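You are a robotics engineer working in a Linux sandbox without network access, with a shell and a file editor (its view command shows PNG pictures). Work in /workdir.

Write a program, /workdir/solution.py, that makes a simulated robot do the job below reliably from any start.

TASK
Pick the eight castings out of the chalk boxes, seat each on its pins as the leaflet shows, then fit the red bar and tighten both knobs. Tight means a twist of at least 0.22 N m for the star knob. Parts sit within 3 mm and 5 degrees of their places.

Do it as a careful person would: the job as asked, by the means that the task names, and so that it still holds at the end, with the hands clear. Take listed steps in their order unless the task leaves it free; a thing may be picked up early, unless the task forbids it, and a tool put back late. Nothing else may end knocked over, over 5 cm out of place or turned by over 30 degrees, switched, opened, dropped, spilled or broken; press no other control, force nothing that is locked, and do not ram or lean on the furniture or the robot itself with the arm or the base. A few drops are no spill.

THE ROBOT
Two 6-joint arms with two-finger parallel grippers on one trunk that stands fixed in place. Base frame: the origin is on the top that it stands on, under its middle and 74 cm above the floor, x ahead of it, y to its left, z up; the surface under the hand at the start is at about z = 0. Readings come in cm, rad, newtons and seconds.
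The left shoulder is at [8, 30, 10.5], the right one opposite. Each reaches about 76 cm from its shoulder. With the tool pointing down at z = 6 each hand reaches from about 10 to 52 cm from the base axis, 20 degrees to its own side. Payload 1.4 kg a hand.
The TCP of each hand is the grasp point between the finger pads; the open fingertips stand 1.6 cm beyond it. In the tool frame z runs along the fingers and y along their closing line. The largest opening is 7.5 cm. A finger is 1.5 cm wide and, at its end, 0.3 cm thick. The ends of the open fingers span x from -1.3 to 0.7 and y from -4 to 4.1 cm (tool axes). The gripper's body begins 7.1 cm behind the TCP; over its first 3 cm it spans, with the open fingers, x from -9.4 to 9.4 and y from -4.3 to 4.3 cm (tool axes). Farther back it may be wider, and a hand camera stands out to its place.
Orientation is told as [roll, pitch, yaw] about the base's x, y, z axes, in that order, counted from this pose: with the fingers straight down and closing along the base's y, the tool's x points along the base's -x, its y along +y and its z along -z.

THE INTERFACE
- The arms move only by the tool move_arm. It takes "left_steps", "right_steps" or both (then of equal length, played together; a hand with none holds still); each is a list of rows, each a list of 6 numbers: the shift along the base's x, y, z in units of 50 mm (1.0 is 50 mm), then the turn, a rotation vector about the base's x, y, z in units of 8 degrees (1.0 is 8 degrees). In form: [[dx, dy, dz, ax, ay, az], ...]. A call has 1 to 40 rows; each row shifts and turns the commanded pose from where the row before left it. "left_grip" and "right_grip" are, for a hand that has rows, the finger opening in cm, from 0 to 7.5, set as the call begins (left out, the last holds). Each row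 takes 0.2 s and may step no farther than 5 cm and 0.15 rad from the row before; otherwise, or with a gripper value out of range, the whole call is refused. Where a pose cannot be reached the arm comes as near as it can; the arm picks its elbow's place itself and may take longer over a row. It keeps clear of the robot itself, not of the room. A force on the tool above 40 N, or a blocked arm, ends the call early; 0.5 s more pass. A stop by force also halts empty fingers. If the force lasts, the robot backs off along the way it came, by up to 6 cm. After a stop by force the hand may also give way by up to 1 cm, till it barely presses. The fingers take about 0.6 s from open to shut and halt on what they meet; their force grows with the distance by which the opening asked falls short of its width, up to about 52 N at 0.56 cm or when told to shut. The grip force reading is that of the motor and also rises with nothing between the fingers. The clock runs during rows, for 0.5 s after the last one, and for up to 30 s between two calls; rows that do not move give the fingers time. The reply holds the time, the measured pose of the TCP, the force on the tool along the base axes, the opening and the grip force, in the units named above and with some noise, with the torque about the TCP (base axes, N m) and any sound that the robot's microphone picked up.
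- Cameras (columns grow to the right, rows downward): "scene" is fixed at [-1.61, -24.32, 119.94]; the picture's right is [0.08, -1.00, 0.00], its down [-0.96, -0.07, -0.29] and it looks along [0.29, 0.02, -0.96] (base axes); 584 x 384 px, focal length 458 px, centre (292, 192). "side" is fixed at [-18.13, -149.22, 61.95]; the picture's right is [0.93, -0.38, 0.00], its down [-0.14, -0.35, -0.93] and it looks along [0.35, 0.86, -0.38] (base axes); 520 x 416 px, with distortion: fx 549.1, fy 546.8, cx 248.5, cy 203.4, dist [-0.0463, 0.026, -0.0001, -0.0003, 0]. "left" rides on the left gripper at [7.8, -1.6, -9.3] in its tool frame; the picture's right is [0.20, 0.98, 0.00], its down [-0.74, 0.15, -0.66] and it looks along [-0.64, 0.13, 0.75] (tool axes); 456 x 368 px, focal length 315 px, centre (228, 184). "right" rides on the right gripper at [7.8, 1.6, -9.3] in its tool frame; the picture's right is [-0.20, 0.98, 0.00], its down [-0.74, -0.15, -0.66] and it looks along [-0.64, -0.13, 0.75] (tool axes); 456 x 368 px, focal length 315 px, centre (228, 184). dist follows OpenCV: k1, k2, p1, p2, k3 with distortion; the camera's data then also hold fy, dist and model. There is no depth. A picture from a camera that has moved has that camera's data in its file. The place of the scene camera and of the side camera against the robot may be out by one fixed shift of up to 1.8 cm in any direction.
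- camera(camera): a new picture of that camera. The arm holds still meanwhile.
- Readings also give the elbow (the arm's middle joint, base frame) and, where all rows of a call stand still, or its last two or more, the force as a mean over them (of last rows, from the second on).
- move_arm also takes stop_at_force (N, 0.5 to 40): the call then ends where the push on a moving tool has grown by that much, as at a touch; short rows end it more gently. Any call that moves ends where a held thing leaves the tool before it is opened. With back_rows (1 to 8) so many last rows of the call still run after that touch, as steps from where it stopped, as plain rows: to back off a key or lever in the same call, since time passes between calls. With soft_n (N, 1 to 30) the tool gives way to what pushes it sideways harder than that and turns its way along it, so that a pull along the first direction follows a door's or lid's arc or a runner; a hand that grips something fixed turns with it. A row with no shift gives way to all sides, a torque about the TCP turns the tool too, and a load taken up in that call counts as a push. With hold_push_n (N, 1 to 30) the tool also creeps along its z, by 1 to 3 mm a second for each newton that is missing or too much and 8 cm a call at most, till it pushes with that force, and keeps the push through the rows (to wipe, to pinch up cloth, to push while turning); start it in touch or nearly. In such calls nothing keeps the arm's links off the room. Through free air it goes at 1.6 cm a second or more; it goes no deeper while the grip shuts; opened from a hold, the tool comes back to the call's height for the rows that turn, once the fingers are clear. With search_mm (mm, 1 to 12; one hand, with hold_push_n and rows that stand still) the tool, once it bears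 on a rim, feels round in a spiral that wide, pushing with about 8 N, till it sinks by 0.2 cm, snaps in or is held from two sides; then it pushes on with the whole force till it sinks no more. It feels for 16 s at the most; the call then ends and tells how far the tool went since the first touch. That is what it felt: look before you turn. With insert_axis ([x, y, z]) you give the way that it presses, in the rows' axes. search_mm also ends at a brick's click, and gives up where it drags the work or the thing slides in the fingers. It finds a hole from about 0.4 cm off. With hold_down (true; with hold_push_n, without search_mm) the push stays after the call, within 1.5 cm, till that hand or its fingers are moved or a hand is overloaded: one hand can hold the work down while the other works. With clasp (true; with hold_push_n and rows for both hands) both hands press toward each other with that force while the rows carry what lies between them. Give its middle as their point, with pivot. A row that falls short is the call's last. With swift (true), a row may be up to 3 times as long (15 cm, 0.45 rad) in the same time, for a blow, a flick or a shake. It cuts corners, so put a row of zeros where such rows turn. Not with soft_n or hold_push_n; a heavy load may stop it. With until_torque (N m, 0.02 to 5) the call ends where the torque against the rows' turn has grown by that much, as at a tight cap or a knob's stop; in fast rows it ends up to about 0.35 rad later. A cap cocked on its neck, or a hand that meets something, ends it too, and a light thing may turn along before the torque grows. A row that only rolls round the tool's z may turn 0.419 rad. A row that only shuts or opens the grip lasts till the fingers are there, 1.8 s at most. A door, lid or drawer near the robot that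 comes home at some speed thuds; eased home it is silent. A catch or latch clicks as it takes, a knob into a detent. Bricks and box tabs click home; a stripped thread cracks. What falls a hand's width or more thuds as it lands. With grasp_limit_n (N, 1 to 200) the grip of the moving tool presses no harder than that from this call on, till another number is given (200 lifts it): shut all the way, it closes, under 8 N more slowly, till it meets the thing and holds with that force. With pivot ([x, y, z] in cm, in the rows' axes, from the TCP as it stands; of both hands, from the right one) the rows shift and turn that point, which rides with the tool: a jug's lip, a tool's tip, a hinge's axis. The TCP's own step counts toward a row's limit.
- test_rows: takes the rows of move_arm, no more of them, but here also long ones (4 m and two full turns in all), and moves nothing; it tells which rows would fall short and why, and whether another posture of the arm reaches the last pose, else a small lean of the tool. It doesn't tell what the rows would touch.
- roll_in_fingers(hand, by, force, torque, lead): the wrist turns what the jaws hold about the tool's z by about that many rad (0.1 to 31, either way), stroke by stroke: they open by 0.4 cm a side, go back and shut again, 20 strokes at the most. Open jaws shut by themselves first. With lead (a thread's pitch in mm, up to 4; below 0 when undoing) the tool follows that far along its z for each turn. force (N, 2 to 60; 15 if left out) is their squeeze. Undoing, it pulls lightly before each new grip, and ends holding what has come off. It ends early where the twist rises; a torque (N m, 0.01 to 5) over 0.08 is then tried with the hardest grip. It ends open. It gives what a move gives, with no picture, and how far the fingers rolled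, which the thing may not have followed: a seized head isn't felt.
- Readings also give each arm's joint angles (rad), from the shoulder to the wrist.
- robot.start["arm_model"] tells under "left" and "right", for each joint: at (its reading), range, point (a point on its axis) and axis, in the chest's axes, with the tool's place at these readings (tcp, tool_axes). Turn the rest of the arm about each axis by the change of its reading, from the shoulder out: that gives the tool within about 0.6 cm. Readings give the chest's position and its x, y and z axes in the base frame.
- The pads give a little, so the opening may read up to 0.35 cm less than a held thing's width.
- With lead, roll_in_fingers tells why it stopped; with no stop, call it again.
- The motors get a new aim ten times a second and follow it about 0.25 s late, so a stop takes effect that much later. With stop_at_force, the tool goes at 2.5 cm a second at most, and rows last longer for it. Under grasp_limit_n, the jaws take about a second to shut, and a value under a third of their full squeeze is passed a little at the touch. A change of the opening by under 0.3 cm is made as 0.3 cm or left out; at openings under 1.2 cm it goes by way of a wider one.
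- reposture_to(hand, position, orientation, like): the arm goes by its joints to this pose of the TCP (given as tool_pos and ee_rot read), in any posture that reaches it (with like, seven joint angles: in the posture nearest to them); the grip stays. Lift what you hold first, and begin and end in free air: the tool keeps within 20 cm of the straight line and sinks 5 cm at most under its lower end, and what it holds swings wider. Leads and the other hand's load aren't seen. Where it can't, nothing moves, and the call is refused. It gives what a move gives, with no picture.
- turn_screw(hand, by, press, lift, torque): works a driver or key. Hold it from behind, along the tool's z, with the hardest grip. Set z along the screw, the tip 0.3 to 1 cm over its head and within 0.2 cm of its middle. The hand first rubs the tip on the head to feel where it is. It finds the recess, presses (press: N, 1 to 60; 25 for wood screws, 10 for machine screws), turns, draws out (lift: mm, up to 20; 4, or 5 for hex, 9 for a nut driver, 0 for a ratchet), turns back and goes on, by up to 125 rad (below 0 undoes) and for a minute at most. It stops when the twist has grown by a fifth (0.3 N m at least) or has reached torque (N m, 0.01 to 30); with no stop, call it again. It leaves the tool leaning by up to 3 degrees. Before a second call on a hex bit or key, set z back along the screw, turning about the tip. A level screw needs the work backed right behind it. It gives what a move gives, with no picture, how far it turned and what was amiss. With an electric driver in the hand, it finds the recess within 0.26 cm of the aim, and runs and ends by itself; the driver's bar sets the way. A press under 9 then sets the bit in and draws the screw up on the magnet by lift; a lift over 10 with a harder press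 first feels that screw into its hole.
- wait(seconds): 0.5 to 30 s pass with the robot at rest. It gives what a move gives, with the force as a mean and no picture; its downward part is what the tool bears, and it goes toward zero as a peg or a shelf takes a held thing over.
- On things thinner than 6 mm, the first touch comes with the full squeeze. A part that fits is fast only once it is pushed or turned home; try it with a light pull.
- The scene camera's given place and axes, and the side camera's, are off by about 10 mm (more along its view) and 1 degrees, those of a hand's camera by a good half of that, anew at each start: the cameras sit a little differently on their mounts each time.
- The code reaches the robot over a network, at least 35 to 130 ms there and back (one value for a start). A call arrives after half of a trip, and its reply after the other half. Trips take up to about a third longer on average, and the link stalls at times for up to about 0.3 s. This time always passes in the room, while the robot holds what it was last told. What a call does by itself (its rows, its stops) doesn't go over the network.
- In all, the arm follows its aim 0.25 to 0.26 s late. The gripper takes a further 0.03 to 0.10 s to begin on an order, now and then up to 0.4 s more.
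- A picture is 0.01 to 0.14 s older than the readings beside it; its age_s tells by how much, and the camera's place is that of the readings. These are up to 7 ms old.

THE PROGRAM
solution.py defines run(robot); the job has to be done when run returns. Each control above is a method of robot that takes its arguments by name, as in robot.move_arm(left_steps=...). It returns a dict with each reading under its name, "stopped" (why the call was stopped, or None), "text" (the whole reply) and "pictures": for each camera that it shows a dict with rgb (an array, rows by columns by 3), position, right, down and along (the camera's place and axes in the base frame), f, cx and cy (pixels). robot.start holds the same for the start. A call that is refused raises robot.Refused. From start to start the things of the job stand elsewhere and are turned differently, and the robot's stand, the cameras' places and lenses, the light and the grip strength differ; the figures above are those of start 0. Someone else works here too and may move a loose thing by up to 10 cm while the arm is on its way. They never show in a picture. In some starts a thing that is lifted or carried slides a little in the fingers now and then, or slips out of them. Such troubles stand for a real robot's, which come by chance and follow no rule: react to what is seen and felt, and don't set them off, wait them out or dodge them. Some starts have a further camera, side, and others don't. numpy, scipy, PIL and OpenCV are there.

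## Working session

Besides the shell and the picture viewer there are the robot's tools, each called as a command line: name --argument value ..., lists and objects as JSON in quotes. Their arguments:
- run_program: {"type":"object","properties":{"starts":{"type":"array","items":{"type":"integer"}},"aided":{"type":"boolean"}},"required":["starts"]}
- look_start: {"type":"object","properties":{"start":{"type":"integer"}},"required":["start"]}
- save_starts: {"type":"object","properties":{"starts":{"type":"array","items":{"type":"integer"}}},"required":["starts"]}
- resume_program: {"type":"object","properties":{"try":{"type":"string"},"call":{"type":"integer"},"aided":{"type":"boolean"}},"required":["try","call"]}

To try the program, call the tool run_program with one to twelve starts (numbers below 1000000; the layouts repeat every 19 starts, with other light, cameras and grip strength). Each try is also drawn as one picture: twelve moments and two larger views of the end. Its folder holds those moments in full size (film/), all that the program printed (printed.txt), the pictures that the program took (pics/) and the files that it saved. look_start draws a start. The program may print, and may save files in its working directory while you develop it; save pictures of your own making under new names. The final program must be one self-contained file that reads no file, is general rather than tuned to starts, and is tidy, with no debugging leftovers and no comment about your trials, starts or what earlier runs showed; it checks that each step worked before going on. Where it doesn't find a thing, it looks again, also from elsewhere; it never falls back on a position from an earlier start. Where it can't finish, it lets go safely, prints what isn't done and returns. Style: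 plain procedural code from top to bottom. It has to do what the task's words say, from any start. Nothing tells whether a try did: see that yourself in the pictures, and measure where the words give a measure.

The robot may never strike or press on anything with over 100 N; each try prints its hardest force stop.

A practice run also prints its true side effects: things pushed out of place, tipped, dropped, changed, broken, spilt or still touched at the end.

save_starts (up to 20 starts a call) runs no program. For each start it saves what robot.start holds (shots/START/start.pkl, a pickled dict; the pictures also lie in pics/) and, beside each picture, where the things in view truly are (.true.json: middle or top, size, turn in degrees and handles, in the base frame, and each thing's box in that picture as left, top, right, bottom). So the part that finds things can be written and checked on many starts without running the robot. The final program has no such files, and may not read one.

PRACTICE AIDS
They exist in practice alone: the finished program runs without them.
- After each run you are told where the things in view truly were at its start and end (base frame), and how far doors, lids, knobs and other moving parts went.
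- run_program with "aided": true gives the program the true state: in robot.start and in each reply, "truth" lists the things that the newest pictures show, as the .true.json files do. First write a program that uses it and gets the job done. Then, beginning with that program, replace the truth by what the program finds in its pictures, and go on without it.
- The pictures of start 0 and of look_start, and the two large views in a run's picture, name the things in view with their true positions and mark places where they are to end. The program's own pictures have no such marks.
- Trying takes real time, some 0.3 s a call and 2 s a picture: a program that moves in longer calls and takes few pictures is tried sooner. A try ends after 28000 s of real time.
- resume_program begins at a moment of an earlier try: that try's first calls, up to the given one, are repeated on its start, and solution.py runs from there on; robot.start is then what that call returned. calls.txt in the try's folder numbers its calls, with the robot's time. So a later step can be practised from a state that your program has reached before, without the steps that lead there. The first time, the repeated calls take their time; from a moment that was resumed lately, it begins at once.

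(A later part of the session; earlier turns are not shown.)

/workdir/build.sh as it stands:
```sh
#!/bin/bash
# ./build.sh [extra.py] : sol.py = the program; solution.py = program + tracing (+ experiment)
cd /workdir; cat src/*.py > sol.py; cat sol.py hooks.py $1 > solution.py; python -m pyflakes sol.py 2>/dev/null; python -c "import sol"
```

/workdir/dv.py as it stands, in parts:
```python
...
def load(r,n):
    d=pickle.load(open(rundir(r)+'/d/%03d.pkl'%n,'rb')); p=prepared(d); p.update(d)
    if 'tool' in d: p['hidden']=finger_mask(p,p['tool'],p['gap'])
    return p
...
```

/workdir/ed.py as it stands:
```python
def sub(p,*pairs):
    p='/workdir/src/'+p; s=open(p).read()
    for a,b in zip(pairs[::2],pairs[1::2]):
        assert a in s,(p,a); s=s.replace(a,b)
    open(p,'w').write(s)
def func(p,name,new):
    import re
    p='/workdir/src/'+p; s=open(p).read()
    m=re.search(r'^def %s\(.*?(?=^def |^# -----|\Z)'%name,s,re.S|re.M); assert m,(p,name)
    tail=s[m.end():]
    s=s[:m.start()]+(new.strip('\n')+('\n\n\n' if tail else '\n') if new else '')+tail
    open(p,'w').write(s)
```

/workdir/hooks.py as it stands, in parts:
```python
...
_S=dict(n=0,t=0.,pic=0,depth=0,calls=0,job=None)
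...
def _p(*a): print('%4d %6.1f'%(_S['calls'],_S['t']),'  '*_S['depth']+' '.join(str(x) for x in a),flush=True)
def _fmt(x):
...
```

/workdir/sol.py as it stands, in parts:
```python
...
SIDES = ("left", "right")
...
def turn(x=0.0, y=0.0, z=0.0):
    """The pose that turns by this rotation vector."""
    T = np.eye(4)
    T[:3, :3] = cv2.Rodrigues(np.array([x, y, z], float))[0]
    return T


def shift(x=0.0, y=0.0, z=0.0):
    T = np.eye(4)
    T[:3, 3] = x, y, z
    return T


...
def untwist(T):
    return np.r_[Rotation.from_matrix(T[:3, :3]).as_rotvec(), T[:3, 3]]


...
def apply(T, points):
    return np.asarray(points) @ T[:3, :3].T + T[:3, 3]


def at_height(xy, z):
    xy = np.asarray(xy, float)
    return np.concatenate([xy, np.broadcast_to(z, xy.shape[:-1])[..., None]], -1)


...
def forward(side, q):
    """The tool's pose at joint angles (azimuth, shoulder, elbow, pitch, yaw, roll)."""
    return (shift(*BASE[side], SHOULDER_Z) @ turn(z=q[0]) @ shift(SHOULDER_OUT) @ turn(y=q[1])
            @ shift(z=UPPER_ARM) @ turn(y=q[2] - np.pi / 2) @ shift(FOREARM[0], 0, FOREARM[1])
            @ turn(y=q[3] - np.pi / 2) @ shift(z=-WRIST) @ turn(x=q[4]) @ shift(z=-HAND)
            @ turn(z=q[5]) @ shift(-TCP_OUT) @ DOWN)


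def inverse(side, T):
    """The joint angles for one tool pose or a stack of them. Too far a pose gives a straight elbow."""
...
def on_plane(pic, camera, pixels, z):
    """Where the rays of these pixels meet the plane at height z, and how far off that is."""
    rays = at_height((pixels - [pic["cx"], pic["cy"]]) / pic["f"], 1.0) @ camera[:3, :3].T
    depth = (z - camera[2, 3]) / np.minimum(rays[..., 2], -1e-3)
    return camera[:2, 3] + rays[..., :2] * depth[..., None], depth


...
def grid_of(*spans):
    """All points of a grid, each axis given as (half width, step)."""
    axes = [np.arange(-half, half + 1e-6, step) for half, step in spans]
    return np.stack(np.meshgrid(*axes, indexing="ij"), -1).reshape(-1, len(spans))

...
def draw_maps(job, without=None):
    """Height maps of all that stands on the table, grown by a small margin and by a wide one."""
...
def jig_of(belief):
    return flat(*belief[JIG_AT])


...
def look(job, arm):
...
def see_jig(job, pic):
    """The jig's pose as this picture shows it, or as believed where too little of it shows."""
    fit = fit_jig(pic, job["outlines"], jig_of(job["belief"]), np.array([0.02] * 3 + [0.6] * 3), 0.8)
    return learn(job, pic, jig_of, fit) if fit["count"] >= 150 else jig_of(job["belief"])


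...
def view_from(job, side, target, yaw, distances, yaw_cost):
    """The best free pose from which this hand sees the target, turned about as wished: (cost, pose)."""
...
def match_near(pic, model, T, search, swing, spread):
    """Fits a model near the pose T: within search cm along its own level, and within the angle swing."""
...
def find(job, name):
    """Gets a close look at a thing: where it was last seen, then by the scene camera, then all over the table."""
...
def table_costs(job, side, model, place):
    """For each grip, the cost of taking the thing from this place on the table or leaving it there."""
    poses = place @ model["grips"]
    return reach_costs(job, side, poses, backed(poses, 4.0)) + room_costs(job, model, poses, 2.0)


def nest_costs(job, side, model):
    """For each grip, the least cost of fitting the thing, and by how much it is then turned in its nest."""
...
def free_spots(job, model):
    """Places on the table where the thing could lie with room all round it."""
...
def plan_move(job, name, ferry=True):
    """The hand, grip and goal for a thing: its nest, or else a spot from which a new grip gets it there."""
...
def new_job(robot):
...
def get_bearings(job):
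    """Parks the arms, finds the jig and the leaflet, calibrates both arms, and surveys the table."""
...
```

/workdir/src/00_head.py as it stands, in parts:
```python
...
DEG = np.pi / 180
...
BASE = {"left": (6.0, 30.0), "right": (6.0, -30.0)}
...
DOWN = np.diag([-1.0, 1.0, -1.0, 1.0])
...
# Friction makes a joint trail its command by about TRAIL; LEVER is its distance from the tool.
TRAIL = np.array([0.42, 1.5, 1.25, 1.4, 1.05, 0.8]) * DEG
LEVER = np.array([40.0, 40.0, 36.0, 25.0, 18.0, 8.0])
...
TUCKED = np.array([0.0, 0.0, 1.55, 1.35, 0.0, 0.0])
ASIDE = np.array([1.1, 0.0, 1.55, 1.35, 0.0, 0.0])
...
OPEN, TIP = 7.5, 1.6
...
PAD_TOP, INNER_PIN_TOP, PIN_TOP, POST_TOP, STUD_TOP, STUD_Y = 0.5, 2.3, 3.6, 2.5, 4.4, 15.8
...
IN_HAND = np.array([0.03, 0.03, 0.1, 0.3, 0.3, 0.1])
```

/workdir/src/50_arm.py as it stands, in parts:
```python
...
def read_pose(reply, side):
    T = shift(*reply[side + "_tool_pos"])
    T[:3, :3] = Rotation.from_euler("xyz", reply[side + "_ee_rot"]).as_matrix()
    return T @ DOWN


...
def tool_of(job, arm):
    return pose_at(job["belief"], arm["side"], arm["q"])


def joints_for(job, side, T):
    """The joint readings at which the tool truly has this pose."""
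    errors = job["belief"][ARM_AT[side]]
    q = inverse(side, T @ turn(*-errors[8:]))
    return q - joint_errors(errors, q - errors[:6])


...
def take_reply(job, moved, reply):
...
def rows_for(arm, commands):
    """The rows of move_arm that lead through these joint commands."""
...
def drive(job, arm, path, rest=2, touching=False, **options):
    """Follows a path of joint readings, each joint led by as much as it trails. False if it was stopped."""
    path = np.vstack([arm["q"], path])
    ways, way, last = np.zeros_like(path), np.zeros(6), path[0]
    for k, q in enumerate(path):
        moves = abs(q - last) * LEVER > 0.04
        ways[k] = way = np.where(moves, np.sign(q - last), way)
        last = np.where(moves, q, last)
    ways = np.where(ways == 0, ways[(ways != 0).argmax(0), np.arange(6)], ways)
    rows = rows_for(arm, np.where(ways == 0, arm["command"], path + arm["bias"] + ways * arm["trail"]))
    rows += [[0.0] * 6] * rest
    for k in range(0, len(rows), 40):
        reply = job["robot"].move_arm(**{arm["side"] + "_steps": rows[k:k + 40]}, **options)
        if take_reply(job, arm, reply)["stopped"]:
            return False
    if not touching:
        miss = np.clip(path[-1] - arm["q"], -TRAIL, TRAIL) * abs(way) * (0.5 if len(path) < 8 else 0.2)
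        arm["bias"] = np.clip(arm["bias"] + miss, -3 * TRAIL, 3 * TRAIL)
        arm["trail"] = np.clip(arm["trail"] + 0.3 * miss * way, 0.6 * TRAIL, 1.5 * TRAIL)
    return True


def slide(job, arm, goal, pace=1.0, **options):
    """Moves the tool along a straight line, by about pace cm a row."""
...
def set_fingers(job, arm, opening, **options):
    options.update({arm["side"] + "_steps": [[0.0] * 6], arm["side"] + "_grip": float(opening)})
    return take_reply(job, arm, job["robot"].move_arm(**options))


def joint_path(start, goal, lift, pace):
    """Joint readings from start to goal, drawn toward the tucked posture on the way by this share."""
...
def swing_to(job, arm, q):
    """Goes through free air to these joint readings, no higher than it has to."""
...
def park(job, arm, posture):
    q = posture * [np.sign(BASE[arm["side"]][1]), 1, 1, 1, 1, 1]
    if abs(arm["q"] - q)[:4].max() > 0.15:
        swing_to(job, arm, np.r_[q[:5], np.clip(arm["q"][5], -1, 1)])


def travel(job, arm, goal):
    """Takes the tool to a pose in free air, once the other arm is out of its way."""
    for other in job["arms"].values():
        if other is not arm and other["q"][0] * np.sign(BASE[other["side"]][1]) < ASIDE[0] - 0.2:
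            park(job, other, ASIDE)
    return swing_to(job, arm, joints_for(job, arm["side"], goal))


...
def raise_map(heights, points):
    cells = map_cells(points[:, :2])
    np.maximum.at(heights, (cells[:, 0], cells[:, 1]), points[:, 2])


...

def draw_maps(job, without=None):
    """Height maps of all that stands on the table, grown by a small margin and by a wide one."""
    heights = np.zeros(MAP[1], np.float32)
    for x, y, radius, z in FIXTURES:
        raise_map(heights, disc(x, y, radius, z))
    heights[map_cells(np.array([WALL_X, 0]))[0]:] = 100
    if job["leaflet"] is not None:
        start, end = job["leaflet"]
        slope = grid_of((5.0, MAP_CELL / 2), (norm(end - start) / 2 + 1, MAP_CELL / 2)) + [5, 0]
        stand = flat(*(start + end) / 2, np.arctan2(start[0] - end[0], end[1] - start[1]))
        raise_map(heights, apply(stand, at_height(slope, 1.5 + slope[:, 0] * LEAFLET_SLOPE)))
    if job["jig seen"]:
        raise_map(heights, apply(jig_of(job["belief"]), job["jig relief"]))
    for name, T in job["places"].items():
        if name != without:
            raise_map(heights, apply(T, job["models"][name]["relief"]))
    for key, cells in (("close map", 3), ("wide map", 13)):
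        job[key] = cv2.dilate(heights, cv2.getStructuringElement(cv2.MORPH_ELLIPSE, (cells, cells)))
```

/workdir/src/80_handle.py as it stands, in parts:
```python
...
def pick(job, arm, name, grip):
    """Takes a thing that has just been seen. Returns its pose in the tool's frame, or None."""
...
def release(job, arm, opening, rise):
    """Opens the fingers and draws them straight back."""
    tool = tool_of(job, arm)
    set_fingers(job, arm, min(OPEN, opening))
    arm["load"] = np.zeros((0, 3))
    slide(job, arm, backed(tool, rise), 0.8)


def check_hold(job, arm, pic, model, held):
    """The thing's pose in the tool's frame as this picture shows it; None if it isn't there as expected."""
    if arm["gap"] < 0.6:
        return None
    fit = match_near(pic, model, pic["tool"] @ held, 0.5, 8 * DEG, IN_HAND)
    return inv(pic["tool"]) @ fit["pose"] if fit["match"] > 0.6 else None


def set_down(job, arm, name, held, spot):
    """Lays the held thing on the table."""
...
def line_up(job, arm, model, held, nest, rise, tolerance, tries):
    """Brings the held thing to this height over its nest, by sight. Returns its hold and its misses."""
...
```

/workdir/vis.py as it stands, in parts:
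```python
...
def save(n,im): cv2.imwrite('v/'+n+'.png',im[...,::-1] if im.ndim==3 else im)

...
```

```bash
cd /workdir && cat t_plan.py; cat > t7.py <<'E'
from sol import *
import pickle,glob
np.set_printoptions(precision=2,suppress=True,linewidth=200)
def getjob(path):
    import sol
    saved=pickle.load(open(path,'rb')); sol.new_arm=lambda start,side: saved['arms'][side]
    class R: start=None
    job=new_job(R); job.update(saved); draw_maps(job); return job
if __name__=='__main__':
    job=getjob('runs/007_start7/d/job_28.pkl'); name='far steering arm'; m=job['models'][name]
    draw_maps(job,name); print(job['places'][name])
    for s in SIDES:
        t=table_costs(job,s,m,job['places'][name]); f=nest_costs(job,s,m)[0]
        print(s,np.isfinite(t).sum(),np.isfinite(f).sum(),np.flatnonzero(np.isfinite(f)),np.flatnonzero(np.isfinite(t)))
    print(len(free_spots(job,m)))
    from vis import save
    save('a',(np.dstack([job['bare']*200,job['wide map'].clip(0,5)*50,job['bare']*200]))[::-1,::-1].astype(np.uint8))
E
python t7.py
```

```text
from sol import *
import pickle,time,truth,sys
from t_app import TN
from vis import save,grid
np.set_printoptions(precision=2,suppress=True,linewidth=170)
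t=time.time()
M={n:casting_model(n) for n in NESTS}; M['bar']=bar_model(); M['left knob']=knob_model(1); M['right knob']=knob_model(-1); print(time.time()-t)
JY={0:(32,-25),1:(31,-26),2:(31,-25),3:(32,9),4:(32,-5),5:(27,20),6:(27,-9),7:(32,5),8:(32,-14),9:(32,25),10:(32.3,-25),11:(27,14),12:(32,25),13:(32,19),14:(32,-25),15:(32,-5),16:(27,21),17:(27,29),18:(32,-16)}
def setup(s):
    T=truth.things(s); job=dict(models=M,belief=np.zeros(29),places={},leaflet=None); job['jig seen']=True; job['jig relief']=jig_relief()
    job['belief'][:4]=*JY[s],0,1
    job['leaflet']=np.array([[JY[s][0]+24,JY[s][1]-21],[JY[s][0]+24,JY[s][1]+21]],float)
    for n in NESTS:
        x=[t for t in T if t['name']==TN[n]]
        if not x: continue
        b=M[n]['bosses']; mid=((b[:,:2]+b[:,2:3]).max(0)+(b[:,:2]-b[:,2:3]).min(0))/2
        job['places'][n]=flat(*x[0]['centre'][:2],(x[0]['yaw']+90)*DEG)@shift(*-mid)
    x=[t for t in T if 'bar' in t['name']][0]; job['places']['bar']=flat(*x['centre'][:2],x['yaw']*DEG)
    for n,x in zip(('right knob','left knob'),sorted([t for t in T if 'knob' in t['name']],key=lambda t:t['centre'][1])): job['places'][n]=flat(*x['centre'][:2],x['yaw']*DEG)
    return job
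for s in range(19 if __name__=='__main__' else 0):
    job=setup(s); out=[]; t=time.time()
    for n in M:
        if n not in job['places']: out.append('?'); continue
        o=''
        for k in range(3):
            p=plan_move(job,n)
            if p is None: o+='FAIL(%s %s)'%(n,job['places'][n][:2,3]); break
            g=p['grip']; o+=p['side'][0].upper()+'%d/%.1f'%(M[n]['leans'][g]/DEG,M[n]['costs'][g]-(abs(M[n]['leans'][g]-6*DEG)/.35)**2)
            if p['spot'] is None: break
            job['places'][n]=p['spot']; o+='>'
        out.append(o); job['places'][n]=jig_of(job['belief'])@M[n]['nest']
    print(s,round(time.time()-t),' '.join(out))
[[ -1.    -0.05   0.    41.83]
 [  0.05  -1.     0.   -42.86]
 [  0.     0.     1.     0.  ]
 [  0.     0.     0.     1.  ]]
left 0 13 [ 3  4  5  6  7  8 10 23 24 25 26 27 28] []
right 94 4 [ 7  8 27 28] [ 12  13  14  15  16  17  18  19  32  33  34  35  36  37  38  39  52  53  54  55  56  57  58  59  60  61  62  63  64  65  70  71  72  73  74  75  76  77  78  79  92  93  94  95  96  97  98  99 100
 101 102 103 104 105 106 107 110 111 112 113 114 115 116 117 118 119 133 134 135 136 137 138 139 153 154 155 156 157 158 159 173 174 175 176 177 178 179 193 194 195 196 197 198 199]
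1288
```

```bash
cd /workdir && python - <<'E'
from ed import *
sub('00_head.py','TRAIL = np.array([0.42, 1.5, 1.25, 1.4, 1.05, 0.8]) * DEG','TRAIL = np.array([0.4, 1.35, 1.2, 1.25, 0.97, 0.8]) * DEG')
sub('50_arm.py','''    rows = rows_for(arm, np.where(ways == 0, arm["command"], path + arm["bias"] + ways * arm["trail"]))
''','''    lead = ways * arm["trail"]
    lead[:, 1] *= 0.3 + 0.6 * (np.sin(path[:, 1]) + np.sin(path[:, 1] + path[:, 2]))
    rows = rows_for(arm, np.where(ways == 0, arm["command"], path + arm["bias"] + lead))
''')
E
cat > src/85_bar.py <<'E'


def view_bar_end(job, arm, held):
    """Brings the free hand to where it sees the held bar's nearer end. Returns that hand, or None."""
    helper = job["arms"][SIDES[arm["side"] == "left"]]
    way = np.sign(BASE[helper["side"]][1])
    draw_maps(job, standing=arm)
    target = apply(jig_of(job["belief"]), (0, way * (STUD_Y - 2), STUD_TOP))
    cost, pose = view_from(job, helper["side"], target, -way * 45 * DEG, (22, 26, 30, 36, 42), 2.0)
    set_fingers(job, helper, OPEN)
    arrived = np.isfinite(cost) and swing_to(job, helper, joints_for(job, helper["side"], pose))
    draw_maps(job)
    return helper if arrived else None


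def bar_by_helper(job, helper, expected):
    """The bar's pose on the jig as the free hand sees it, given about where it is."""
    pic = look(job, helper)
    jig = see_jig(job, pic)
    rows, columns = np.indices(pic["hidden"].shape)
    along = on_plane(pic, inv(jig) @ pic["pose"], np.dstack([columns, rows]), expected[2, 3])[0][..., 1]
    pic["hidden"] = np.maximum(pic["hidden"], along * np.sign(BASE[helper["side"]][1]) < 7).astype(np.float32)
    fit = match_near(pic, job["models"]["red bar"], jig @ expected, 1.2, 0, np.array([0.02, 0.01, 0.02, 0.6, 0.3, 0.15]))
    return inv(jig) @ fit["pose"] if fit["match"] > 0.6 else None
E
python - <<'E'
import sys; sys.path.insert(0,'/workdir')
from ed import *
sub('50_arm.py','def draw_maps(job, without=None):','def draw_maps(job, without=None, standing=None):',
'''    for key, cells in (("close map"''','''    if standing is not None:
        raise_map(heights, at_height(apply(tool_of(job, standing), grid_of((10.0, 0.5), (5.0, 0.5), (10.0, 2.0)) - [0, 0, 10])[:, :2], 100.0))
    for key, cells in (("close map"''')
sub('80_handle.py','''    fit = match_near(pic, model, pic["tool"] @ held, 0.5, 8 * DEG, IN_HAND)
    return inv(pic["tool"]) @ fit["pose"] if fit["match"] > 0.6 else None''','''    fit = match_near(pic, model, pic["tool"] @ held, 0.5, 8 * DEG, IN_HAND)
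    seen = inv(pic["tool"]) @ fit["pose"]
    if model["kind"] == "bar":
        seen = seen @ shift((inv(seen) @ held)[0, 3])
    return seen if fit["match"] > 0.6 else None''')
E
cat > x1.py <<'E'
def _truth(r,word):
    return [(t['name'],t.get('centre'),t.get('yaw')) for t in r.get('truth',[]) if word in t['name']]
def probe(robot,job):
    arm=job['arms']['left']; out=[]
    for a in job['arms'].values(): 
        drive(job, a, joint_path(a["q"], TUCKED + [a["q"][0], 0, 0, 0, 0, 0], 0.0, 5.0), rest=0); park(job,a,ASIDE)
    def test(poses):
        rows=[]; b=forward('left',arm['command'])
        for T in poses:
            rows.append(np.r_[(T-b)[:3,3]/5,untwist(T@inv(b))[:3]/(8*DEG)].tolist()); b=T
        try: return robot.r.test_rows(left_steps=rows)
        except robot.Refused as e: return dict(text='REFUSED '+str(e))
    n=0
    for az in (0,-1.2):
        swing_to(job,arm,TUCKED+[az,0,0,0,0,0])
        for z in (2.0,8.0):
            for lean in ((-24,-8,8,24,44) if az==0 else (-8,16)):
                for yaw in (range(-150,151,15) if az==0 else range(-120,121,30)):
                    P=[shift(*BASE['left'],z)@turn(z=az)@shift(r)@turn(z=yaw*DEG)@turn(y=-lean*DEG)@DOWN for r in np.arange(32,3,-1.)]
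                    r=test(P); out.append((az,z,lean,yaw,np.array(P),r['text'])); n+=1
                    if n in(8,11,30): print(az,z,lean,yaw,{k:v for k,v in r.items() if k!='pictures'})
        _pk.dump(out,open('d/probe.pkl','wb'))
    swing_to(job,arm,TUCKED)
    T=shift(24,30,6)@DOWN; travel(job,arm,T)
    r=robot.move_arm(left_steps=[[-.5,0,0,0,0,0]]*8); print({k:v for k,v in r.items() if k!='pictures'}); take_reply(job,arm,r)
    r=robot.move_arm(left_steps=[[0,0,0,0,0,0]]*3); print(r['left_tool_pos'])
    r=robot.move_arm(left_steps=[[.2,0,0,0,0,0]]*5+[[0]*6]*2); print(r['left_tool_pos'])
    for k in range(3):
        T=shift(30+3*k,30-4*k,9)@turn(z=.3*k)@DOWN
        r=robot.reposture_to(hand='left',position=T[:3,3].tolist(),orientation=Rotation.from_matrix((T@DOWN)[:3,:3]).as_euler('xyz').tolist()); take_reply(job,arm,r)
        arm['command']=inverse('left',T)
        for d in ((1,0,1),(-1,0,-1),(0,1,0),(0,-1,0),(1,0,-1),(-1,0,1)): slide(job,arm,shift(*np.array(d)*2)@tool_of(job,arm))
def do_bar(job):
    name='red bar'; model=job['models'][name]
    for k in range(3):
        if not find(job,name): return
        plan=plan_move(job,name); arm=job['arms'][plan['side']]
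        held=pick(job,arm,name,plan['grip'])
        if held is None: continue
        if plan['spot'] is None: break
        set_down(job,arm,name,held,plan['spot'])
    nest=model['nest']@turn(z=plan['turn'])
    travel(job, arm, jig_of(job["belief"]) @ shift(z=model["entry"] + 1.5) @ nest @ inv(held))
    held,misses=line_up(job,arm,model,held,nest,model['entry']+.8,.3,2)
    helper=view_bar_end(job,arm,held)
    def both():
        pic=look(job,arm); jig=see_jig(job,pic); h=check_hold(job,arm,pic,model,held); mine=inv(jig)@pic['tool']@h
        his=bar_by_helper(job,helper,mine)
        _p('HOLDER',apply(mine,model['marks']).ravel(),'HELPER',None if his is None else apply(his,model['marks']).ravel(),_truth(_S['last'],'bar'))
        return h if his is None else h@shift((inv(mine)@his)[0,3])
    for attempt in range(4):
        held=both()
        held,misses=line_up(job,arm,model,held,nest,model['entry']+.3,.12,5)
        held=both()
        above = tool_of(job, arm) @ held; above[:3, 3] -= misses.mean(0)
        for rise in (1.3,.6,0):
            goal = shift(z=rise - model["entry"] - 0.3) @ above @ inv(held)
            slide(job, arm, goal, 0.3, touching=True); held=both()
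            if tool_of(job, arm)[2, 3] > goal[2, 3] + 0.5: break
        else: break
        slide(job, arm, above @ inv(held), 0.6)
    release(job,arm,arm['gap']+2,4); set_fingers(job,arm,OPEN); look(job,arm); look(job,helper)
    job['places'][name]=jig_of(job['belief'])@nest; job['done'].add(name); job['sure'].add(name)
def do_knob(job,name):
    model=job['models'][name]; robot=job['robot']
    for k in range(4):
        if not find(job,name): return
        plan=plan_move(job,name); arm=job['arms'][plan['side']]
        held=pick(job,arm,name,plan['grip'])
        if held is None: continue
        if plan['spot'] is None: break
        set_down(job,arm,name,held,plan['spot'])
    nest=model['nest']@turn(z=plan['turn'])
    travel(job, arm, jig_of(job["belief"]) @ shift(z=model["entry"] + 1.5) @ nest @ inv(held))
    held,misses=line_up(job,arm,model,held,nest,model['entry']+.3,.1,5)
    above = tool_of(job, arm) @ held; above[:3, 3] -= misses.mean(0)
    def where():
        pic=look(job,arm); jig=see_jig(job,pic); fit=match_near(pic,model,pic['tool']@held,.6,30*DEG,IN_HAND*2)
        _p('KNOB',_fmt(inv(jig)@fit['pose']),'tool',_fmt(inv(jig)@pic['tool']),'q5',arm['q'][5],_truth(_S['last'],'knob'))
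    for down in (.6,1.1):
        slide(job,arm,shift(z=-down)@above@inv(held),.3,touching=True); where()
    _pk.dump({x:v for x,v in job.items() if x not in('robot','models','outlines','jig relief','close map','wide map')}|dict(held=held,side=arm['side']),open('d/job_%d.pkl'%_S['calls'],'wb'))
    for k in range(8):
        r=take_reply(job,arm,robot.roll_in_fingers(hand=arm['side'],by=6.3,force=20,torque=.35,lead=1.25)); where()
        if 'tight' in r['text'] or 'twist' in r['text']: break
    T=shift(z=5)@read_pose(r,arm['side']); set_fingers(job,arm,6)
    r=take_reply(job,arm,robot.move_arm(**{arm['side']+'_steps':[[0,0,.25,0,0,0]]*4}))
    r=take_reply(job,arm,robot.reposture_to(hand=arm['side'],position=T[:3,3].tolist(),orientation=Rotation.from_matrix((T@DOWN)[:3,:3]).as_euler('xyz').tolist())); arm['command']=inverse(arm['side'],T); arm['load']=np.zeros((0,3))
    job['places'][name]=jig_of(job['belief'])@nest; job['done'].add(name); job['sure'].add(name)
def experiment(robot):
    job=new_job(robot); draw_maps(job)
    if _os.getcwd().endswith('start3'): return probe(robot,job)
    get_bearings(job)
    do_bar(job)
    for name in('left knob','right knob'):
        try: do_knob(job,name)
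        except Exception: print(_tb.format_exc())
E
./build.sh x1.py
```

```text
(no output)
```

run_program --starts '[3,10,8,13,7]' --aided true

```text
start 3: the program ran to its end; ended at 78 s after 278 calls; force stops 0; side effects: none; picture: runs/008_start3/film.png
truly, at the start (base frame, cm): left-hand steering arm middle [57.3, -21.1, 1.0], turned -175.0 degrees; right-hand hub carrier middle [9.7, 11.4, 1.0], turned -149.0 degrees; drop link middle [47.5, 49.7, 1.0], turned 154.0 degrees; right-hand caliper bracket middle [17.5, -13.2, 1.0], turned -105.0 degrees; left-hand caliper bracket middle [32.6, 39.1, 1.0], turned -64.0 degrees; wishbone middle [46.8, -28.8, 1.0], turned 161.0 degrees; right-hand steering arm middle [22.9, 60.3, 1.0], turned 21.0 degrees; left-hand hub carrier middle [35.5, -15.5, 1.0], turned 138.0 degrees; keeper bar middle [48.9, 16.1, 1.2], turned -85.0 degrees; star knob middle [37.4, 54.6, 1.4], turned 3.0 degrees; star knob middle [47.1, -7.4, 1.4], turned 49.0 degrees; pin jig leaflet middle [64.6, 12.6, 13.3], turned -92.0 degrees; tape measure middle [68.5, -46.0, 3.3], turned -60.0 degrees
truly, at the end (base frame, cm): left-hand steering arm middle [57.3, -21.1, 1.0], turned -175.0 degrees; right-hand hub carrier middle [9.7, 11.4, 1.0], turned -149.0 degrees; drop link middle [47.5, 49.7, 1.0], turned 154.0 degrees; right-hand caliper bracket middle [17.5, -13.2, 1.0], turned -105.0 degrees; left-hand caliper bracket middle [32.6, 39.1, 1.0], turned -64.0 degrees; wishbone middle [46.8, -28.8, 1.0], turned 161.0 degrees; right-hand steering arm middle [22.9, 60.3, 1.0], turned 21.0 degrees; left-hand hub carrier middle [35.5, -15.5, 1.0], turned 138.0 degrees; keeper bar middle [48.9, 16.1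, 1.2], turned -85.0 degrees; star knob middle [37.4, 54.6, 1.4], turned 3.0 degrees; star knob middle [47.1, -7.4, 1.4], turned 49.0 degrees; pin jig leaflet middle [64.6, 12.6, 13.3], turned -92.0 degrees
er_gap: 7.51 | right_grasp_force: 0.0 | right_joint angles: [-1.107, 0.009, 0.0, 1.531, 1.344, 1.59, -0.01] | right_elbow: [7.01, -32.0, 36.88] | chest position: [-0.0, -0.01, 10.5] | chest axes: [[1.0, 0.0, 0.0], [0.0, 1.0, 0.0], [0.0, 0.0, 1.0]]
  20   58.5 drive l 3 err [ 0.04 -0.21 -0.15] dq [-0.02  0.33  0.    0.06  0.06  3.  ] F [-5.2, 0.2, -2.4] gap 7.51
  21   60.2 drive l 3 err [ 0.39 -0.04 -0.02] dq [-0.    0.32 -0.42 -0.49 -0.08 -0.23] F [5.0, 0.6, 0.4] gap 7.51
  22   61.8 drive l 2 err [ 0.13  0.09 -0.  ] dq [ 0.11  0.31 -0.36  0.09  0.11 -0.11] F [4.0, 0.1, 1.5] gap 7.51
  23   63.6 drive l 3 err [ 0.03 -0.04 -0.07] dq [ 0.01 -0.18  0.34 -0.45 -0.13  0.05] F [-4.8, 0.5, -1.5] gap 7.51
  24   65.3 drive l 3 err [0.19 0.   0.07] dq [ 0.07  0.06 -0.29 -0.08  0.    0.33] F [-3.7, -0.8, -1.7] gap 7.51
  25   67.1 drive l 3 err [-0.16  0.05  0.11] dq [-0.02  0.06 -0.26  0.66  0.06 -0.43] F [2.9, 0.8, 0.2] gap 7.51
  26   68.0 reposture_to {'hand': 'left', 'position': [36.0, 22.0, 9.0], 'orientation': [0.0, 0.0, 0.6000000000000001]} time_s: 68.0 | left_tool_pos: [35.82, 22.36, 8.98] | left_ee_rot: [-0.01, -0.011, 0.548] | left_wrist_force: [-3.5, 1.0, -2.4] | left_torque: [0.0, -0.04, -0.04] | left_finger_gap: 7.51 | left_grasp_force: 0.0 | left_joint angles: [0.159, 0.253, 0.0, 1.677, 1.197, 1.571, 0.707] | left_elbow: [14.5, 28.62, 36.09] | right_tool_pos: [18.43, -55.62, 19.33] | right_ee_rot: [-0.023, -0.26, -1.094] | right_wrist_force: [-0.9, 0.8, 0.0] | right_torque: [0.0, 0.03, -0.01] | right_finger_gap: 7.51 | right_grasp_force: 0.0 | right_joint angles: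 [-1.107, 0.01, 0.0, 1.529, 1.342, 1.59, -0.01] | right_elbow: [7.01, -32.0, 36.88] | chest position: [-0.0, -0.01, 10.5] | chest axes: [[1.0, 0.0, 0.0], [0.0, 1.0, 0.0], [0.0, 0.0, 1.0]]
  27   69.7 drive l 3 err [-0.22  0.12 -0.12] dq [ 0.12 -0.57  1.02 -0.49  0.03 -0.12] F [-4.7, 0.6, -2.6] gap 7.51
  28   71.5 drive l 3 err [ 0.05  0.12 -0.03] dq [ 0.22 -0.21  0.3  -0.41 -0.03 -0.34] F [4.3, 0.3, 1.1] gap 7.51
  29   73.1 drive l 2 err [-0.04  0.02 -0.03] dq [-0.04  0.13 -0.08  0.18  0.12 -0.02] F [4.9, -1.4, 0.3] gap 7.51
  30   74.6 drive l 2 err [-0.08  0.09  0.09] dq [ 0.21 -0.21  0.08  0.15 -0.17 -0.21] F [-3.7, 2.0, -1.9] gap 7.51
  31   76.4 drive l 3 err [ 0.24 -0.08 -0.06] dq [-0.11  0.34 -0.35 -0.24  0.06 -0.01] F [-4.5, 0.2, -0.9] gap 7.51
  32   78.2 drive l 3 err [-0.01 -0.13  0.12] dq [-0.21  0.25 -0.55  0.59 -0.01  0.27] F [4.6, -0.9, 1.5] gap 7.51
  32   78.2 END real 175

start 10: the program ran to its end; ended at 448 s after 187 calls; force stops 0; side effects: none; picture: runs/008_start10/film.png
truly, at the start (base frame, cm): left-hand steering arm middle [46.4, -68.1, 1.0], turned 18.0 degrees; right-hand hub carrier middle [28.6, 11.3, 1.0], turned -111.0 degrees; drop link middle [16.4, 2.1, 1.0], turned 173.0 degrees; right-hand caliper bracket middle [11.0, -47.9, 1.0], turned 141.0 degrees; left-hand caliper bracket middle [27.2, -2.0, 1.0], turned 145.0 degrees; wishbone middle [30.0, -55.9, 1.0], turned -117.0 degrees; right-hand steering arm middle [38.6, 25.4, 1.0], turned -177.0 degrees; left-hand hub carrier middle [16.7, -67.1, 1.0], turned 99.0 degrees; keeper bar middle [49.8, -35.8, 1.2], turned -91.0 degrees; star knob middle [50.0, -3.4, 1.4], turned -148.0 degrees; star knob middle [24.9, -46.4, 1.4], turned -97.0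 degrees; calculator middle [66.5, 31.0, 1.0], turned -102.0 degrees
truly, at the end (base frame, cm): left-hand steering arm middle [46.4, -68.1, 1.0], turned 18.0 degrees; right-hand hub carrier middle [28.6, 11.3, 1.0], turned -111.0 degrees; drop link middle [16.4, 2.1, 1.0], turned 173.0 degrees; right-hand caliper bracket middle [11.0, -47.9, 1.0], turned 141.0 degrees; left-hand caliper bracket middle [27.2, -2.0, 1.0], turned 145.0 degrees; wishbone middle [30.0, -55.9, 1.0], turned -117.0 degrees; right-hand steering arm middle [38.6, 25.4, 1.0], turned -177.0 degrees; left-hand hub carrier middle [16.7, -67.1, 1.0], turned 99.0 degrees; keeper bar middle [32.0, -25.0, 5.0], turned 90.0 degrees; star knob middle [32.0, -9.2, 6.7], turned -77.0 degrees; star knob middle [32.0, -40.8, 6.4], turned -9.0 degrees; pin jig leaflet middle [64.3, -25.7, 13.3], turned -91.0 degrees
-77.0), ('star knob', [32.0, -40.8, 6.5], -110.0)]
 183  444.2 STOPPED the twist at the wrist rose to the torque asked for
 183  444.2 roll_in_fingers {'hand': 'right', 'by': 6.3, 'force': 20, 'torque': 0.35, 'lead': 1.25} time_s: 444.2 | left_tool_pos: [18.17, 54.22, 19.03] | left_ee_rot: [-0.003, -0.229, 1.077] | left_wrist_force: [0.1, 0.7, -0.4] | left_mean force: [0.32, 0.2, -0.35] | left_torque: [0.04, 0.02, 0.0] | left_finger_gap: 7.49 | left_grasp_force: 0.1 | left_joint angles: [-1.107, -0.016, 0.0, 1.564, 1.365, 1.56, -0.028] | left_elbow: [6.71, 31.38, 36.91] | right_tool_pos: [31.96, -40.84, 4.14] | right_ee_rot: [-0.108, 0.045, -1.915] | right_wrist_force: [-0.1, -0.1, 0.0] | right_mean force: [0.04, -0.36, 0.06] | right_torque: [-0.01, 0.01, 0.03] | right_finger_gap: 7.49 | right_grasp_force: 0.1 | right_joint angles: [-0.562, 0.216, 0.0, 1.937, 1.103, 1.55, 1.349] | right_elbow: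 [12.5, -34.11, 36.29] | chest position: [0.0, -0.01, 10.49] | chest axes: [[1.0, 0.0, 0.0], [0.0, 1.0, 0.0], [0.0, 0.0, 1.0]] | fingers rolled: 3.543 | strokes: 4 | stopped: the twist at the wrist rose to the torque 
 184  444.2 look #69 <31.92 -41.07 3.64 yaw -107.9 tilt 4.8>
 184  444.2 jig n 369 0.93 [-0.61  0.53 -0.14] [-0.11  0.07 -0.13]
 184  444.2 match knob 0.27 seen 1.00 d [ -0.54  -1.38 -18.54] [ 0.14 -0.48  0.03]
 184  444.2 KNOB <-0.89 -15.72 0.33 yaw -127.8 tilt 6.4> tool <-0.26 -15.97 2.78 yaw -107.6 tilt 4.7> q5 -1.344981709386214 [('star knob', [32.0, -9.2, 6.7], -77.0), ('star knob', [32.0, -40.8, 6.4], -9.0)]
 185  445.5 fingers 6.0 gap 6.01 force 0.1
 187  447.6 reposture_to {'hand': 'right', 'position': [31.96, -40.84, 9.14], 'orientation': [-0.1080000000000001, 0.04499999999999993, -1.9149999999999991]} time_s: 447.6 | left_tool_pos: [18.17, 54.22, 19.04] | left_ee_rot: [-0.003, -0.229, 1.077] | left_wrist_force: [0.0, 0.2, -0.6] | left_torque: [0.04, 0.02, 0.01] | left_finger_gap: 7.49 | left_grasp_force: 0.0 | left_joint angles: [-1.107, -0.016, 0.0, 1.564, 1.365, 1.56, -0.028] | left_elbow: [6.71, 31.38, 36.91] | right_tool_pos: [31.8, -40.72, 8.0] | right_ee_rot: [-0.134, 0.051, -1.915] | right_wrist_force: [-0.5, -0.8, -2.3] | right_torque: [-0.03, -0.04, 0.0] | right_finger_gap: 6.01 | right_grasp_force: 0.1 | right_joint angles: [-0.56, 0.195, 0.0, 1.806, 1.281, 1.55, 1.351] | right_elbow: [12.01, -33.79, 36.41] | chest position: [0.0, -0.01, 10.49] | chest axes: [[1.0, 0.0, 0.0], [0.0, 1.0, 0.0], [0.0, 0.0, 1.0]]
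 187  447.6 END real 750

start 8: the program ran to its end; ended at 623 s after 233 calls; force stops 0; side effects: none; picture: runs/008_start8/film.png
truly, at the start (base frame, cm): left-hand steering arm middle [42.6, -52.4, 1.0], turned -41.0 degrees; right-hand hub carrier middle [54.2, 23.4, 1.0], turned -24.0 degrees; drop link middle [41.9, 26.9, 1.0], turned 6.0 degrees; right-hand caliper bracket middle [14.1, -42.1, 1.0], turned 91.0 degrees; left-hand caliper bracket middle [13.9, 0.5, 1.0], turned -40.0 degrees; wishbone middle [60.4, -48.9, 1.0], turned -59.0 degrees; right-hand steering arm middle [24.2, 28.9, 1.0], turned -146.0 degrees; left-hand hub carrier middle [28.4, -49.0, 1.0], turned 50.0 degrees; keeper bar middle [49.8, -6.3, 1.2], turned 95.0 degrees; star knob middle [22.6, 10.3, 1.4], turned 77.0 degrees; star knob middle [41.6, -36.3, 1.4], turned 104.0 degrees; calculator middle [66.5, 41.0, 1.0], turned -102.0 degrees
truly, at the end (base frame, cm): left-hand steering arm middle [42.6, -52.4, 1.0], turned -41.0 degrees; right-hand hub carrier middle [54.2, 23.4, 1.0], turned -24.0 degrees; drop link middle [41.9, 26.9, 1.0], turned 6.0 degrees; right-hand caliper bracket middle [14.1, -42.1, 1.0], turned 91.0 degrees; left-hand caliper bracket middle [13.9, 0.5, 1.0], turned -40.0 degrees; wishbone middle [60.4, -48.9, 1.0], turned -59.0 degrees; right-hand steering arm middle [24.2, 28.9, 1.0], turned -146.0 degrees; left-hand hub carrier middle [28.4, -49.0, 1.0], turned 50.0 degrees; keeper bar middle [32.0, -15.1, 5.0], turned 90.0 degrees; star knob middle [32.0, 0.8, 6.7], turned 25.0 degrees; star knob middle [28.0, -29.1, 3.0], turned -109.0 degrees; pin jig leaflet middle [65.6, -18.0, 13.3], turned -89.0 degrees
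152 [('star knob', [32.0, 0.8, 6.7], 25.0), ('star knob', [28.0, -29.1, 3.0], -109.0)]
 229  619.7 STOPPED the jaws are shut, and hold nothing
 229  619.7 roll_in_fingers {'hand': 'right', 'by': 6.3, 'force': 20, 'torque': 0.35, 'lead': 1.25} time_s: 619.7 | left_tool_pos: [16.19, 57.37, 19.57] | left_ee_rot: [0.188, -0.194, 0.325] | left_wrist_force: [0.7, 0.7, 0.0] | left_mean force: [0.57, 1.05, 0.73] | left_torque: [-0.01, 0.02, -0.07] | left_finger_gap: 6.0 | left_grasp_force: 0.1 | left_joint angles: [-1.11, -0.024, 0.0, 1.569, 1.328, 1.569, -0.768] | left_elbow: [6.58, 31.2, 36.9] | right_tool_pos: [31.34, -30.66, 7.78] | right_ee_rot: [0.141, -0.018, 1.543] | right_wrist_force: [0.5, -0.3, 0.8] | right_mean force: [0.09, -0.15, 0.49] | right_torque: [0.02, 0.02, -0.03] | right_finger_gap: 0.0 | right_grasp_force: 0.0 | right_joint angles: [0.12, 0.089, 0.0, 1.929, 1.262, 1.532, -1.426] | right_elbow: [10.29, -29.5, 36.8] | chest position: [0.0, 0.0, 10.49] | chest axes: [[1.0, 0.0, 0.0], [0.0, 1.0, 0.0], [0.0, 0.0, 1.0]] | fingers rolled: 0.0 | strokes: 0 | stopped: the jaws are shut, and hold nothing
 230  619.7 look #84 <30.72 -30.69 7.40 yaw 86.9 tilt 8.0>
 230  619.7 jig n 778 0.84 [0.14 0.18 0.1 ] [-0.05 -0.14 -0.02]
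 230  619.7 match knob 0.25 seen 0.70 d [ -0.03  -0.1  -15.34] [ 0.01  0.61 -0.03]
 230  619.7 KNOB <-1.77 -15.85 3.84 yaw 72.9 tilt 7.3> tool <-0.73 -15.73 6.50 yaw 87.1 tilt 7.8> q5 1.429215418602682 [('star knob', [32.0, 0.8, 6.7], 25.0), ('star knob', [28.0, -29.1, 3.0], -109.0)]
 231  621.1 fingers 6.0 gap 5.96 force 0.1
 233  623.4 reposture_to {'hand': 'right', 'position': [31.34, -30.66, 12.780000000000001], 'orientation': [0.1409999999999999, -0.018000000000000016, 1.5429999999999997]} time_s: 623.4 | left_tool_pos: [16.18, 57.37, 19.57] | left_ee_rot: [0.188, -0.194, 0.325] | left_wrist_force: [1.2, 0.8, 0.2] | left_torque: [-0.06, 0.0, -0.01] | left_finger_gap: 6.0 | left_grasp_force: 0.0 | left_joint angles: [-1.11, -0.024, 0.0, 1.569, 1.328, 1.569, -0.768] | left_elbow: [6.58, 31.2, 36.9] | right_tool_pos: [31.31, -30.68, 11.88] | right_ee_rot: [0.161, -0.014, 1.541] | right_wrist_force: [-1.0, -0.9, -2.7] | right_torque: [0.02, -0.04, 0.0] | right_finger_gap: 5.96 | right_grasp_force: 0.1 | right_joint angles: [0.12, 0.087, 0.0, 1.77, 1.442, 1.532, -1.426] | right_elbow: [10.29, -29.5, 36.8] | chest position: [0.0, 0.0, 10.49] | chest axes: [[1.0, 0.0, 0.0], [0.0, 1.0, 0.0], [0.0, 0.0, 1.0]]
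 233  623.4 END real 964

start 13: the program ran to its end; ended at 789 s after 275 calls; force stops 0; side effects: none; picture: runs/008_start13/film.png
truly, at the start (base frame, cm): left-hand steering arm middle [46.0, -26.4, 1.0], turned 28.0 degrees; right-hand hub carrier middle [18.9, 40.3, 1.0], turned 177.0 degrees; drop link middle [31.4, 65.1, 1.0], turned 108.0 degrees; right-hand caliper bracket middle [35.3, -8.7, 1.0], turned 2.0 degrees; left-hand caliper bracket middle [47.8, 40.9, 1.0], turned 49.0 degrees; wishbone middle [15.2, -15.8, 1.0], turned -138.0 degrees; right-hand steering arm middle [10.8, 53.9, 1.0], turned 62.0 degrees; left-hand hub carrier middle [27.2, -33.7, 1.0], turned -24.0 degrees; keeper bar middle [48.3, 14.8, 1.2], turned -91.0 degrees; star knob middle [29.1, 39.9, 1.4], turned -80.0 degrees; star knob middle [27.9, -23.5, 1.4], turned 90.0 degrees; pin jig leaflet middle [63.8, 11.5, 13.3], turned -85.0 degrees; tape measure middle [68.5, -41.0, 3.3], turned -60.0 degrees
truly, at the end (base frame, cm): left-hand steering arm middle [46.0, -26.4, 1.0], turned 28.0 degrees; right-hand hub carrier middle [18.9, 40.3, 1.0], turned 177.0 degrees; drop link middle [31.4, 65.1, 1.0], turned 108.0 degrees; right-hand caliper bracket middle [35.3, -8.7, 1.0], turned 2.0 degrees; left-hand caliper bracket middle [47.8, 40.9, 1.0], turned 49.0 degrees; wishbone middle [17.0, -25.4, 1.0], turned -137.0 degrees; right-hand steering arm middle [10.8, 53.9, 1.0], turned 62.0 degrees; left-hand hub carrier middle [27.2, -33.7, 1.0], turned -24.0 degrees; keeper bar middle [32.1, 15.0, 5.0], turned -90.0 degrees; star knob middle [32.0, -0.8, 6.7], turned 85.0 degrees; star knob middle [32.0, 30.8, 6.4], turned -179.0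 degrees; pin jig leaflet middle [63.8, 11.5, 13.3], turned -85.0 degrees
roll_in_fingers {'hand': 'left', 'by': 6.3, 'force': 20, 'torque': 0.35, 'lead': 1.25} time_s: 786.9 | left_tool_pos: [31.84, 0.3, 6.29] | left_ee_rot: [-0.211, -0.039, -3.031] | left_wrist_force: [3.9, -3.6, 0.1] | left_mean force: [3.1, -2.49, 0.47] | left_torque: [0.01, 0.11, 0.08] | left_finger_gap: 3.27 | left_grasp_force: 24.1 | left_joint angles: [0.981, 0.595, 0.0, 1.311, 1.44, 1.634, -2.047] | left_elbow: [15.28, 15.99, 32.4] | right_tool_pos: [18.65, -54.28, 19.0] | right_ee_rot: [0.004, -0.234, -1.084] | right_wrist_force: [-0.6, 0.1, -0.7] | right_mean force: [-0.01, -0.16, 0.24] | right_torque: [0.03, 0.0, 0.0] | right_finger_gap: 7.49 | right_grasp_force: 0.2 | right_joint angles: [-1.093, -0.01, 0.0, 1.562, 1.356, 1.566, -0.009] | right_elbow: [6.81, -31.49, 36.9] | chest position: [0.0, 0.01, 10.5] | chest axes: [[1.0, 0.0, 0.0], [0.0, 1.0, 0.0], [0.0, 0.0, 1.0]] | fingers rolled: 0.0 | strokes: 0 | stopped: the arm has no room for the strokes
 272  786.9 look #103 <31.19 -2.66 5.80 yaw -175.0 tilt 8.5>
 272  786.9 jig n 341 0.91 [-0.24 -0.45 -0.36] [ 0.15 -0.12  0.18]
 272  786.9 match knob 0.30 seen 0.71 d [ 0.13 -0.14 17.91] [0.31 0.85 0.04]
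 272  786.9 KNOB <-2.17 -15.78 2.14 yaw 146.3 tilt 7.2> tool <-1.28 -15.96 4.73 yaw -172.0 tilt 8.5> q5 -2.052812175143403 [('star knob', [32.0, -0.8, 6.7], 85.0), ('star knob', [32.0, 30.8, 6.4], -179.0)]
 273  787.9 fingers 6.0 gap 5.97 force 0.1
 274  789.1 TEXT left hand out of reach, approached as far as the arm can: row 3 (row 3: joint 4, 6 at its end (1 is at the shoulder); short by 0.8 cm and 0.0 rad)
Traceback (most recent call last):
  File "solution.py", line 1668, in experiment
    try: do_knob(job,name)
         ~~~~~~~^^^^^^^^^^
  File "solution.py", line 1660, in do_knob
    r=take_reply(job,arm,robot.reposture_to(hand=arm['side'],position=T[:3,3].tolist(),orientation=Rotation.from_matrix((T@DOWN)[:3,:3]).as_euler('xyz').tolist())); arm['command']=inverse(arm['side'],T); arm['load']=np.zeros((0,3))
                         ~~~~~~~~~~~~~~~~~~^^^^^^^^^^^^^^^^^^^^^^^^^^^^^^^^^^^^^^^^^^^^^^^^^^^^^^^^^^^^^^^^^^^^^^^^^^^^^^^^^^^^^^^^^^^^^^^^^^^^^^^^^^^^^^^^^^^^^^^
  File "solution.py", line 1499, in g
    r=f(**k); _S['calls']+=1
Refused: it found no way there; nothing moved

 274  789.1 END real 1308

start 7: the program ran to its end; ended at 898 s after 180 calls; force stops 0; side effects: none; picture: runs/008_start7/film.png
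truly, at the start (base frame, cm): left-hand steering arm middle [41.1, -43.8, 1.0], turned 86.0 degrees; right-hand hub carrier middle [14.1, 14.7, 1.0], turned 118.0 degrees; drop link middle [29.8, 32.1, 1.0], turned -53.0 degrees; right-hand caliper bracket middle [23.6, -15.0, 1.0], turned 78.0 degrees; left-hand caliper bracket middle [45.0, 30.5, 1.0], turned 106.0 degrees; wishbone middle [21.7, -35.4, 1.0], turned 70.0 degrees; right-hand steering arm middle [20.7, 48.6, 1.0], turned -165.0 degrees; left-hand hub carrier middle [53.2, -26.6, 1.0], turned 3.0 degrees; keeper bar middle [47.7, 1.4, 1.2], turned -89.0 degrees; star knob middle [48.5, 38.9, 1.4], turned 92.0 degrees; star knob middle [41.2, -21.0, 1.4], turned 118.0 degrees; pin jig leaflet middle [66.4, 11.3, 13.3], turned -92.0 degrees; tape measure middle [68.5, -51.0, 3.3], turned -60.0 degrees; calculator middle [66.5, 61.0, 1.0], turned -102.0 degrees
truly, at the end (base frame, cm): left-hand steering arm middle [41.1, -43.8, 1.0], turned 86.0 degrees; right-hand hub carrier middle [14.1, 14.7, 1.0], turned 118.0 degrees; drop link middle [29.8, 32.1, 1.0], turned -53.0 degrees; right-hand caliper bracket middle [23.6, -15.0, 1.0], turned 78.0 degrees; left-hand caliper bracket middle [45.0, 30.5, 1.0], turned 106.0 degrees; wishbone middle [21.7, -35.4, 1.0], turned 70.0 degrees; right-hand steering arm middle [20.7, 48.6, 1.0], turned -165.0 degrees; left-hand hub carrier middle [53.2, -26.6, 1.0], turned 3.0 degrees; keeper bar middle [31.9, 5.1, 5.0], turned -90.0 degrees; star knob middle [32.0, 20.8, 6.4], turned -169.0 degrees; star knob middle [32.0, -10.7, 6.7], turned -151.0 degrees; pin jig leaflet middle [66.4, 11.3, 13.3], turned -92.0 degrees
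r knob', [32.0, 20.8, 6.4], -169.0), ('star knob', [32.0, -10.7, 6.7], -151.0)]
 176  894.4 STOPPED the jaws are shut, and hold nothing
 176  894.4 roll_in_fingers {'hand': 'right', 'by': 6.3, 'force': 20, 'torque': 0.35, 'lead': 1.25} time_s: 894.4 | left_tool_pos: [17.01, 56.26, 20.47] | left_ee_rot: [0.115, -0.272, 0.764] | left_wrist_force: [-0.6, -1.0, 0.2] | left_mean force: [0.31, 0.01, 0.09] | left_torque: [0.03, 0.02, -0.01] | left_finger_gap: 5.99 | left_grasp_force: 0.0 | left_joint angles: [-1.112, -0.023, 0.0, 1.522, 1.347, 1.588, -0.335] | left_elbow: [6.62, 31.29, 36.9] | right_tool_pos: [34.33, -12.5, 4.15] | right_ee_rot: [-0.057, -0.089, -0.89] | right_wrist_force: [0.9, -0.2, -0.3] | right_mean force: [0.55, -0.23, 0.85] | right_torque: [0.01, 0.05, 0.01] | right_finger_gap: 0.0 | right_grasp_force: 40.1 | right_joint angles: [0.473, 0.339, 0.0, 1.751, 1.091, 1.67, 1.368] | right_elbow: [15.59, -25.09, 35.39] | chest position: [-0.01, -0.01, 10.5] | chest axes: [[1.0, 0.0, 0.0], [0.0, 1.0, 0.0], [0.0, 0.0, 1.0]] | fingers rolled: 0.0 | strokes: 0 | stopped: the jaws are shut, and hold nothing
 177  894.4 look #68 <34.83 -13.00 3.93 yaw -53.1 tilt 4.3>
 177  894.4 jig n 165 0.99 [-0.17 -0.09  0.15] [-0.16  0.16  0.16]
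 177  894.4 match knob 0.23 seen 0.75 d [-0.02  0.93 -1.7 ] [-0.77  0.33  0.05]
 177  894.4 KNOB <1.36 -17.43 0.06 yaw 5.9 tilt 5.0> tool <2.22 -17.61 2.89 yaw -51.7 tilt 4.3> q5 -1.3684031140074746 [('star knob', [32.0, 20.8, 6.4], -169.0), ('star knob', [32.0, -10.7, 6.7], -151.0)]
 178  895.7 fingers 6.0 gap 5.94 force 0.0
 180  898.0 reposture_to {'hand': 'right', 'position': [34.33, -12.5, 9.15], 'orientation': [-0.05700000000000005, -0.08899999999999975, -0.8900000000000001]} time_s: 898.0 | left_tool_pos: [17.01, 56.27, 20.47] | left_ee_rot: [0.115, -0.274, 0.763] | left_wrist_force: [0.0, 0.5, -0.2] | left_torque: [0.01, 0.05, 0.01] | left_finger_gap: 5.99 | left_grasp_force: 0.1 | left_joint angles: [-1.112, -0.023, 0.0, 1.522, 1.347, 1.588, -0.335] | left_elbow: [6.62, 31.29, 36.9] | right_tool_pos: [34.21, -12.66, 7.89] | right_ee_rot: [-0.082, -0.084, -0.888] | right_wrist_force: [1.8, 0.9, -1.5] | right_torque: [0.01, -0.01, 0.02] | right_finger_gap: 5.94 | right_grasp_force: 0.1 | right_joint angles: [0.471, 0.326, 0.0, 1.618, 1.26, 1.67, 1.367] | right_elbow: [15.3, -25.19, 35.49] | chest position: [-0.01, -0.01, 10.5] | chest axes: [[1.0, 0.0, 0.0], [0.0, 1.0, 0.0], [0.0, 0.0, 1.0]]
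 180  898.0 END real 1455
```

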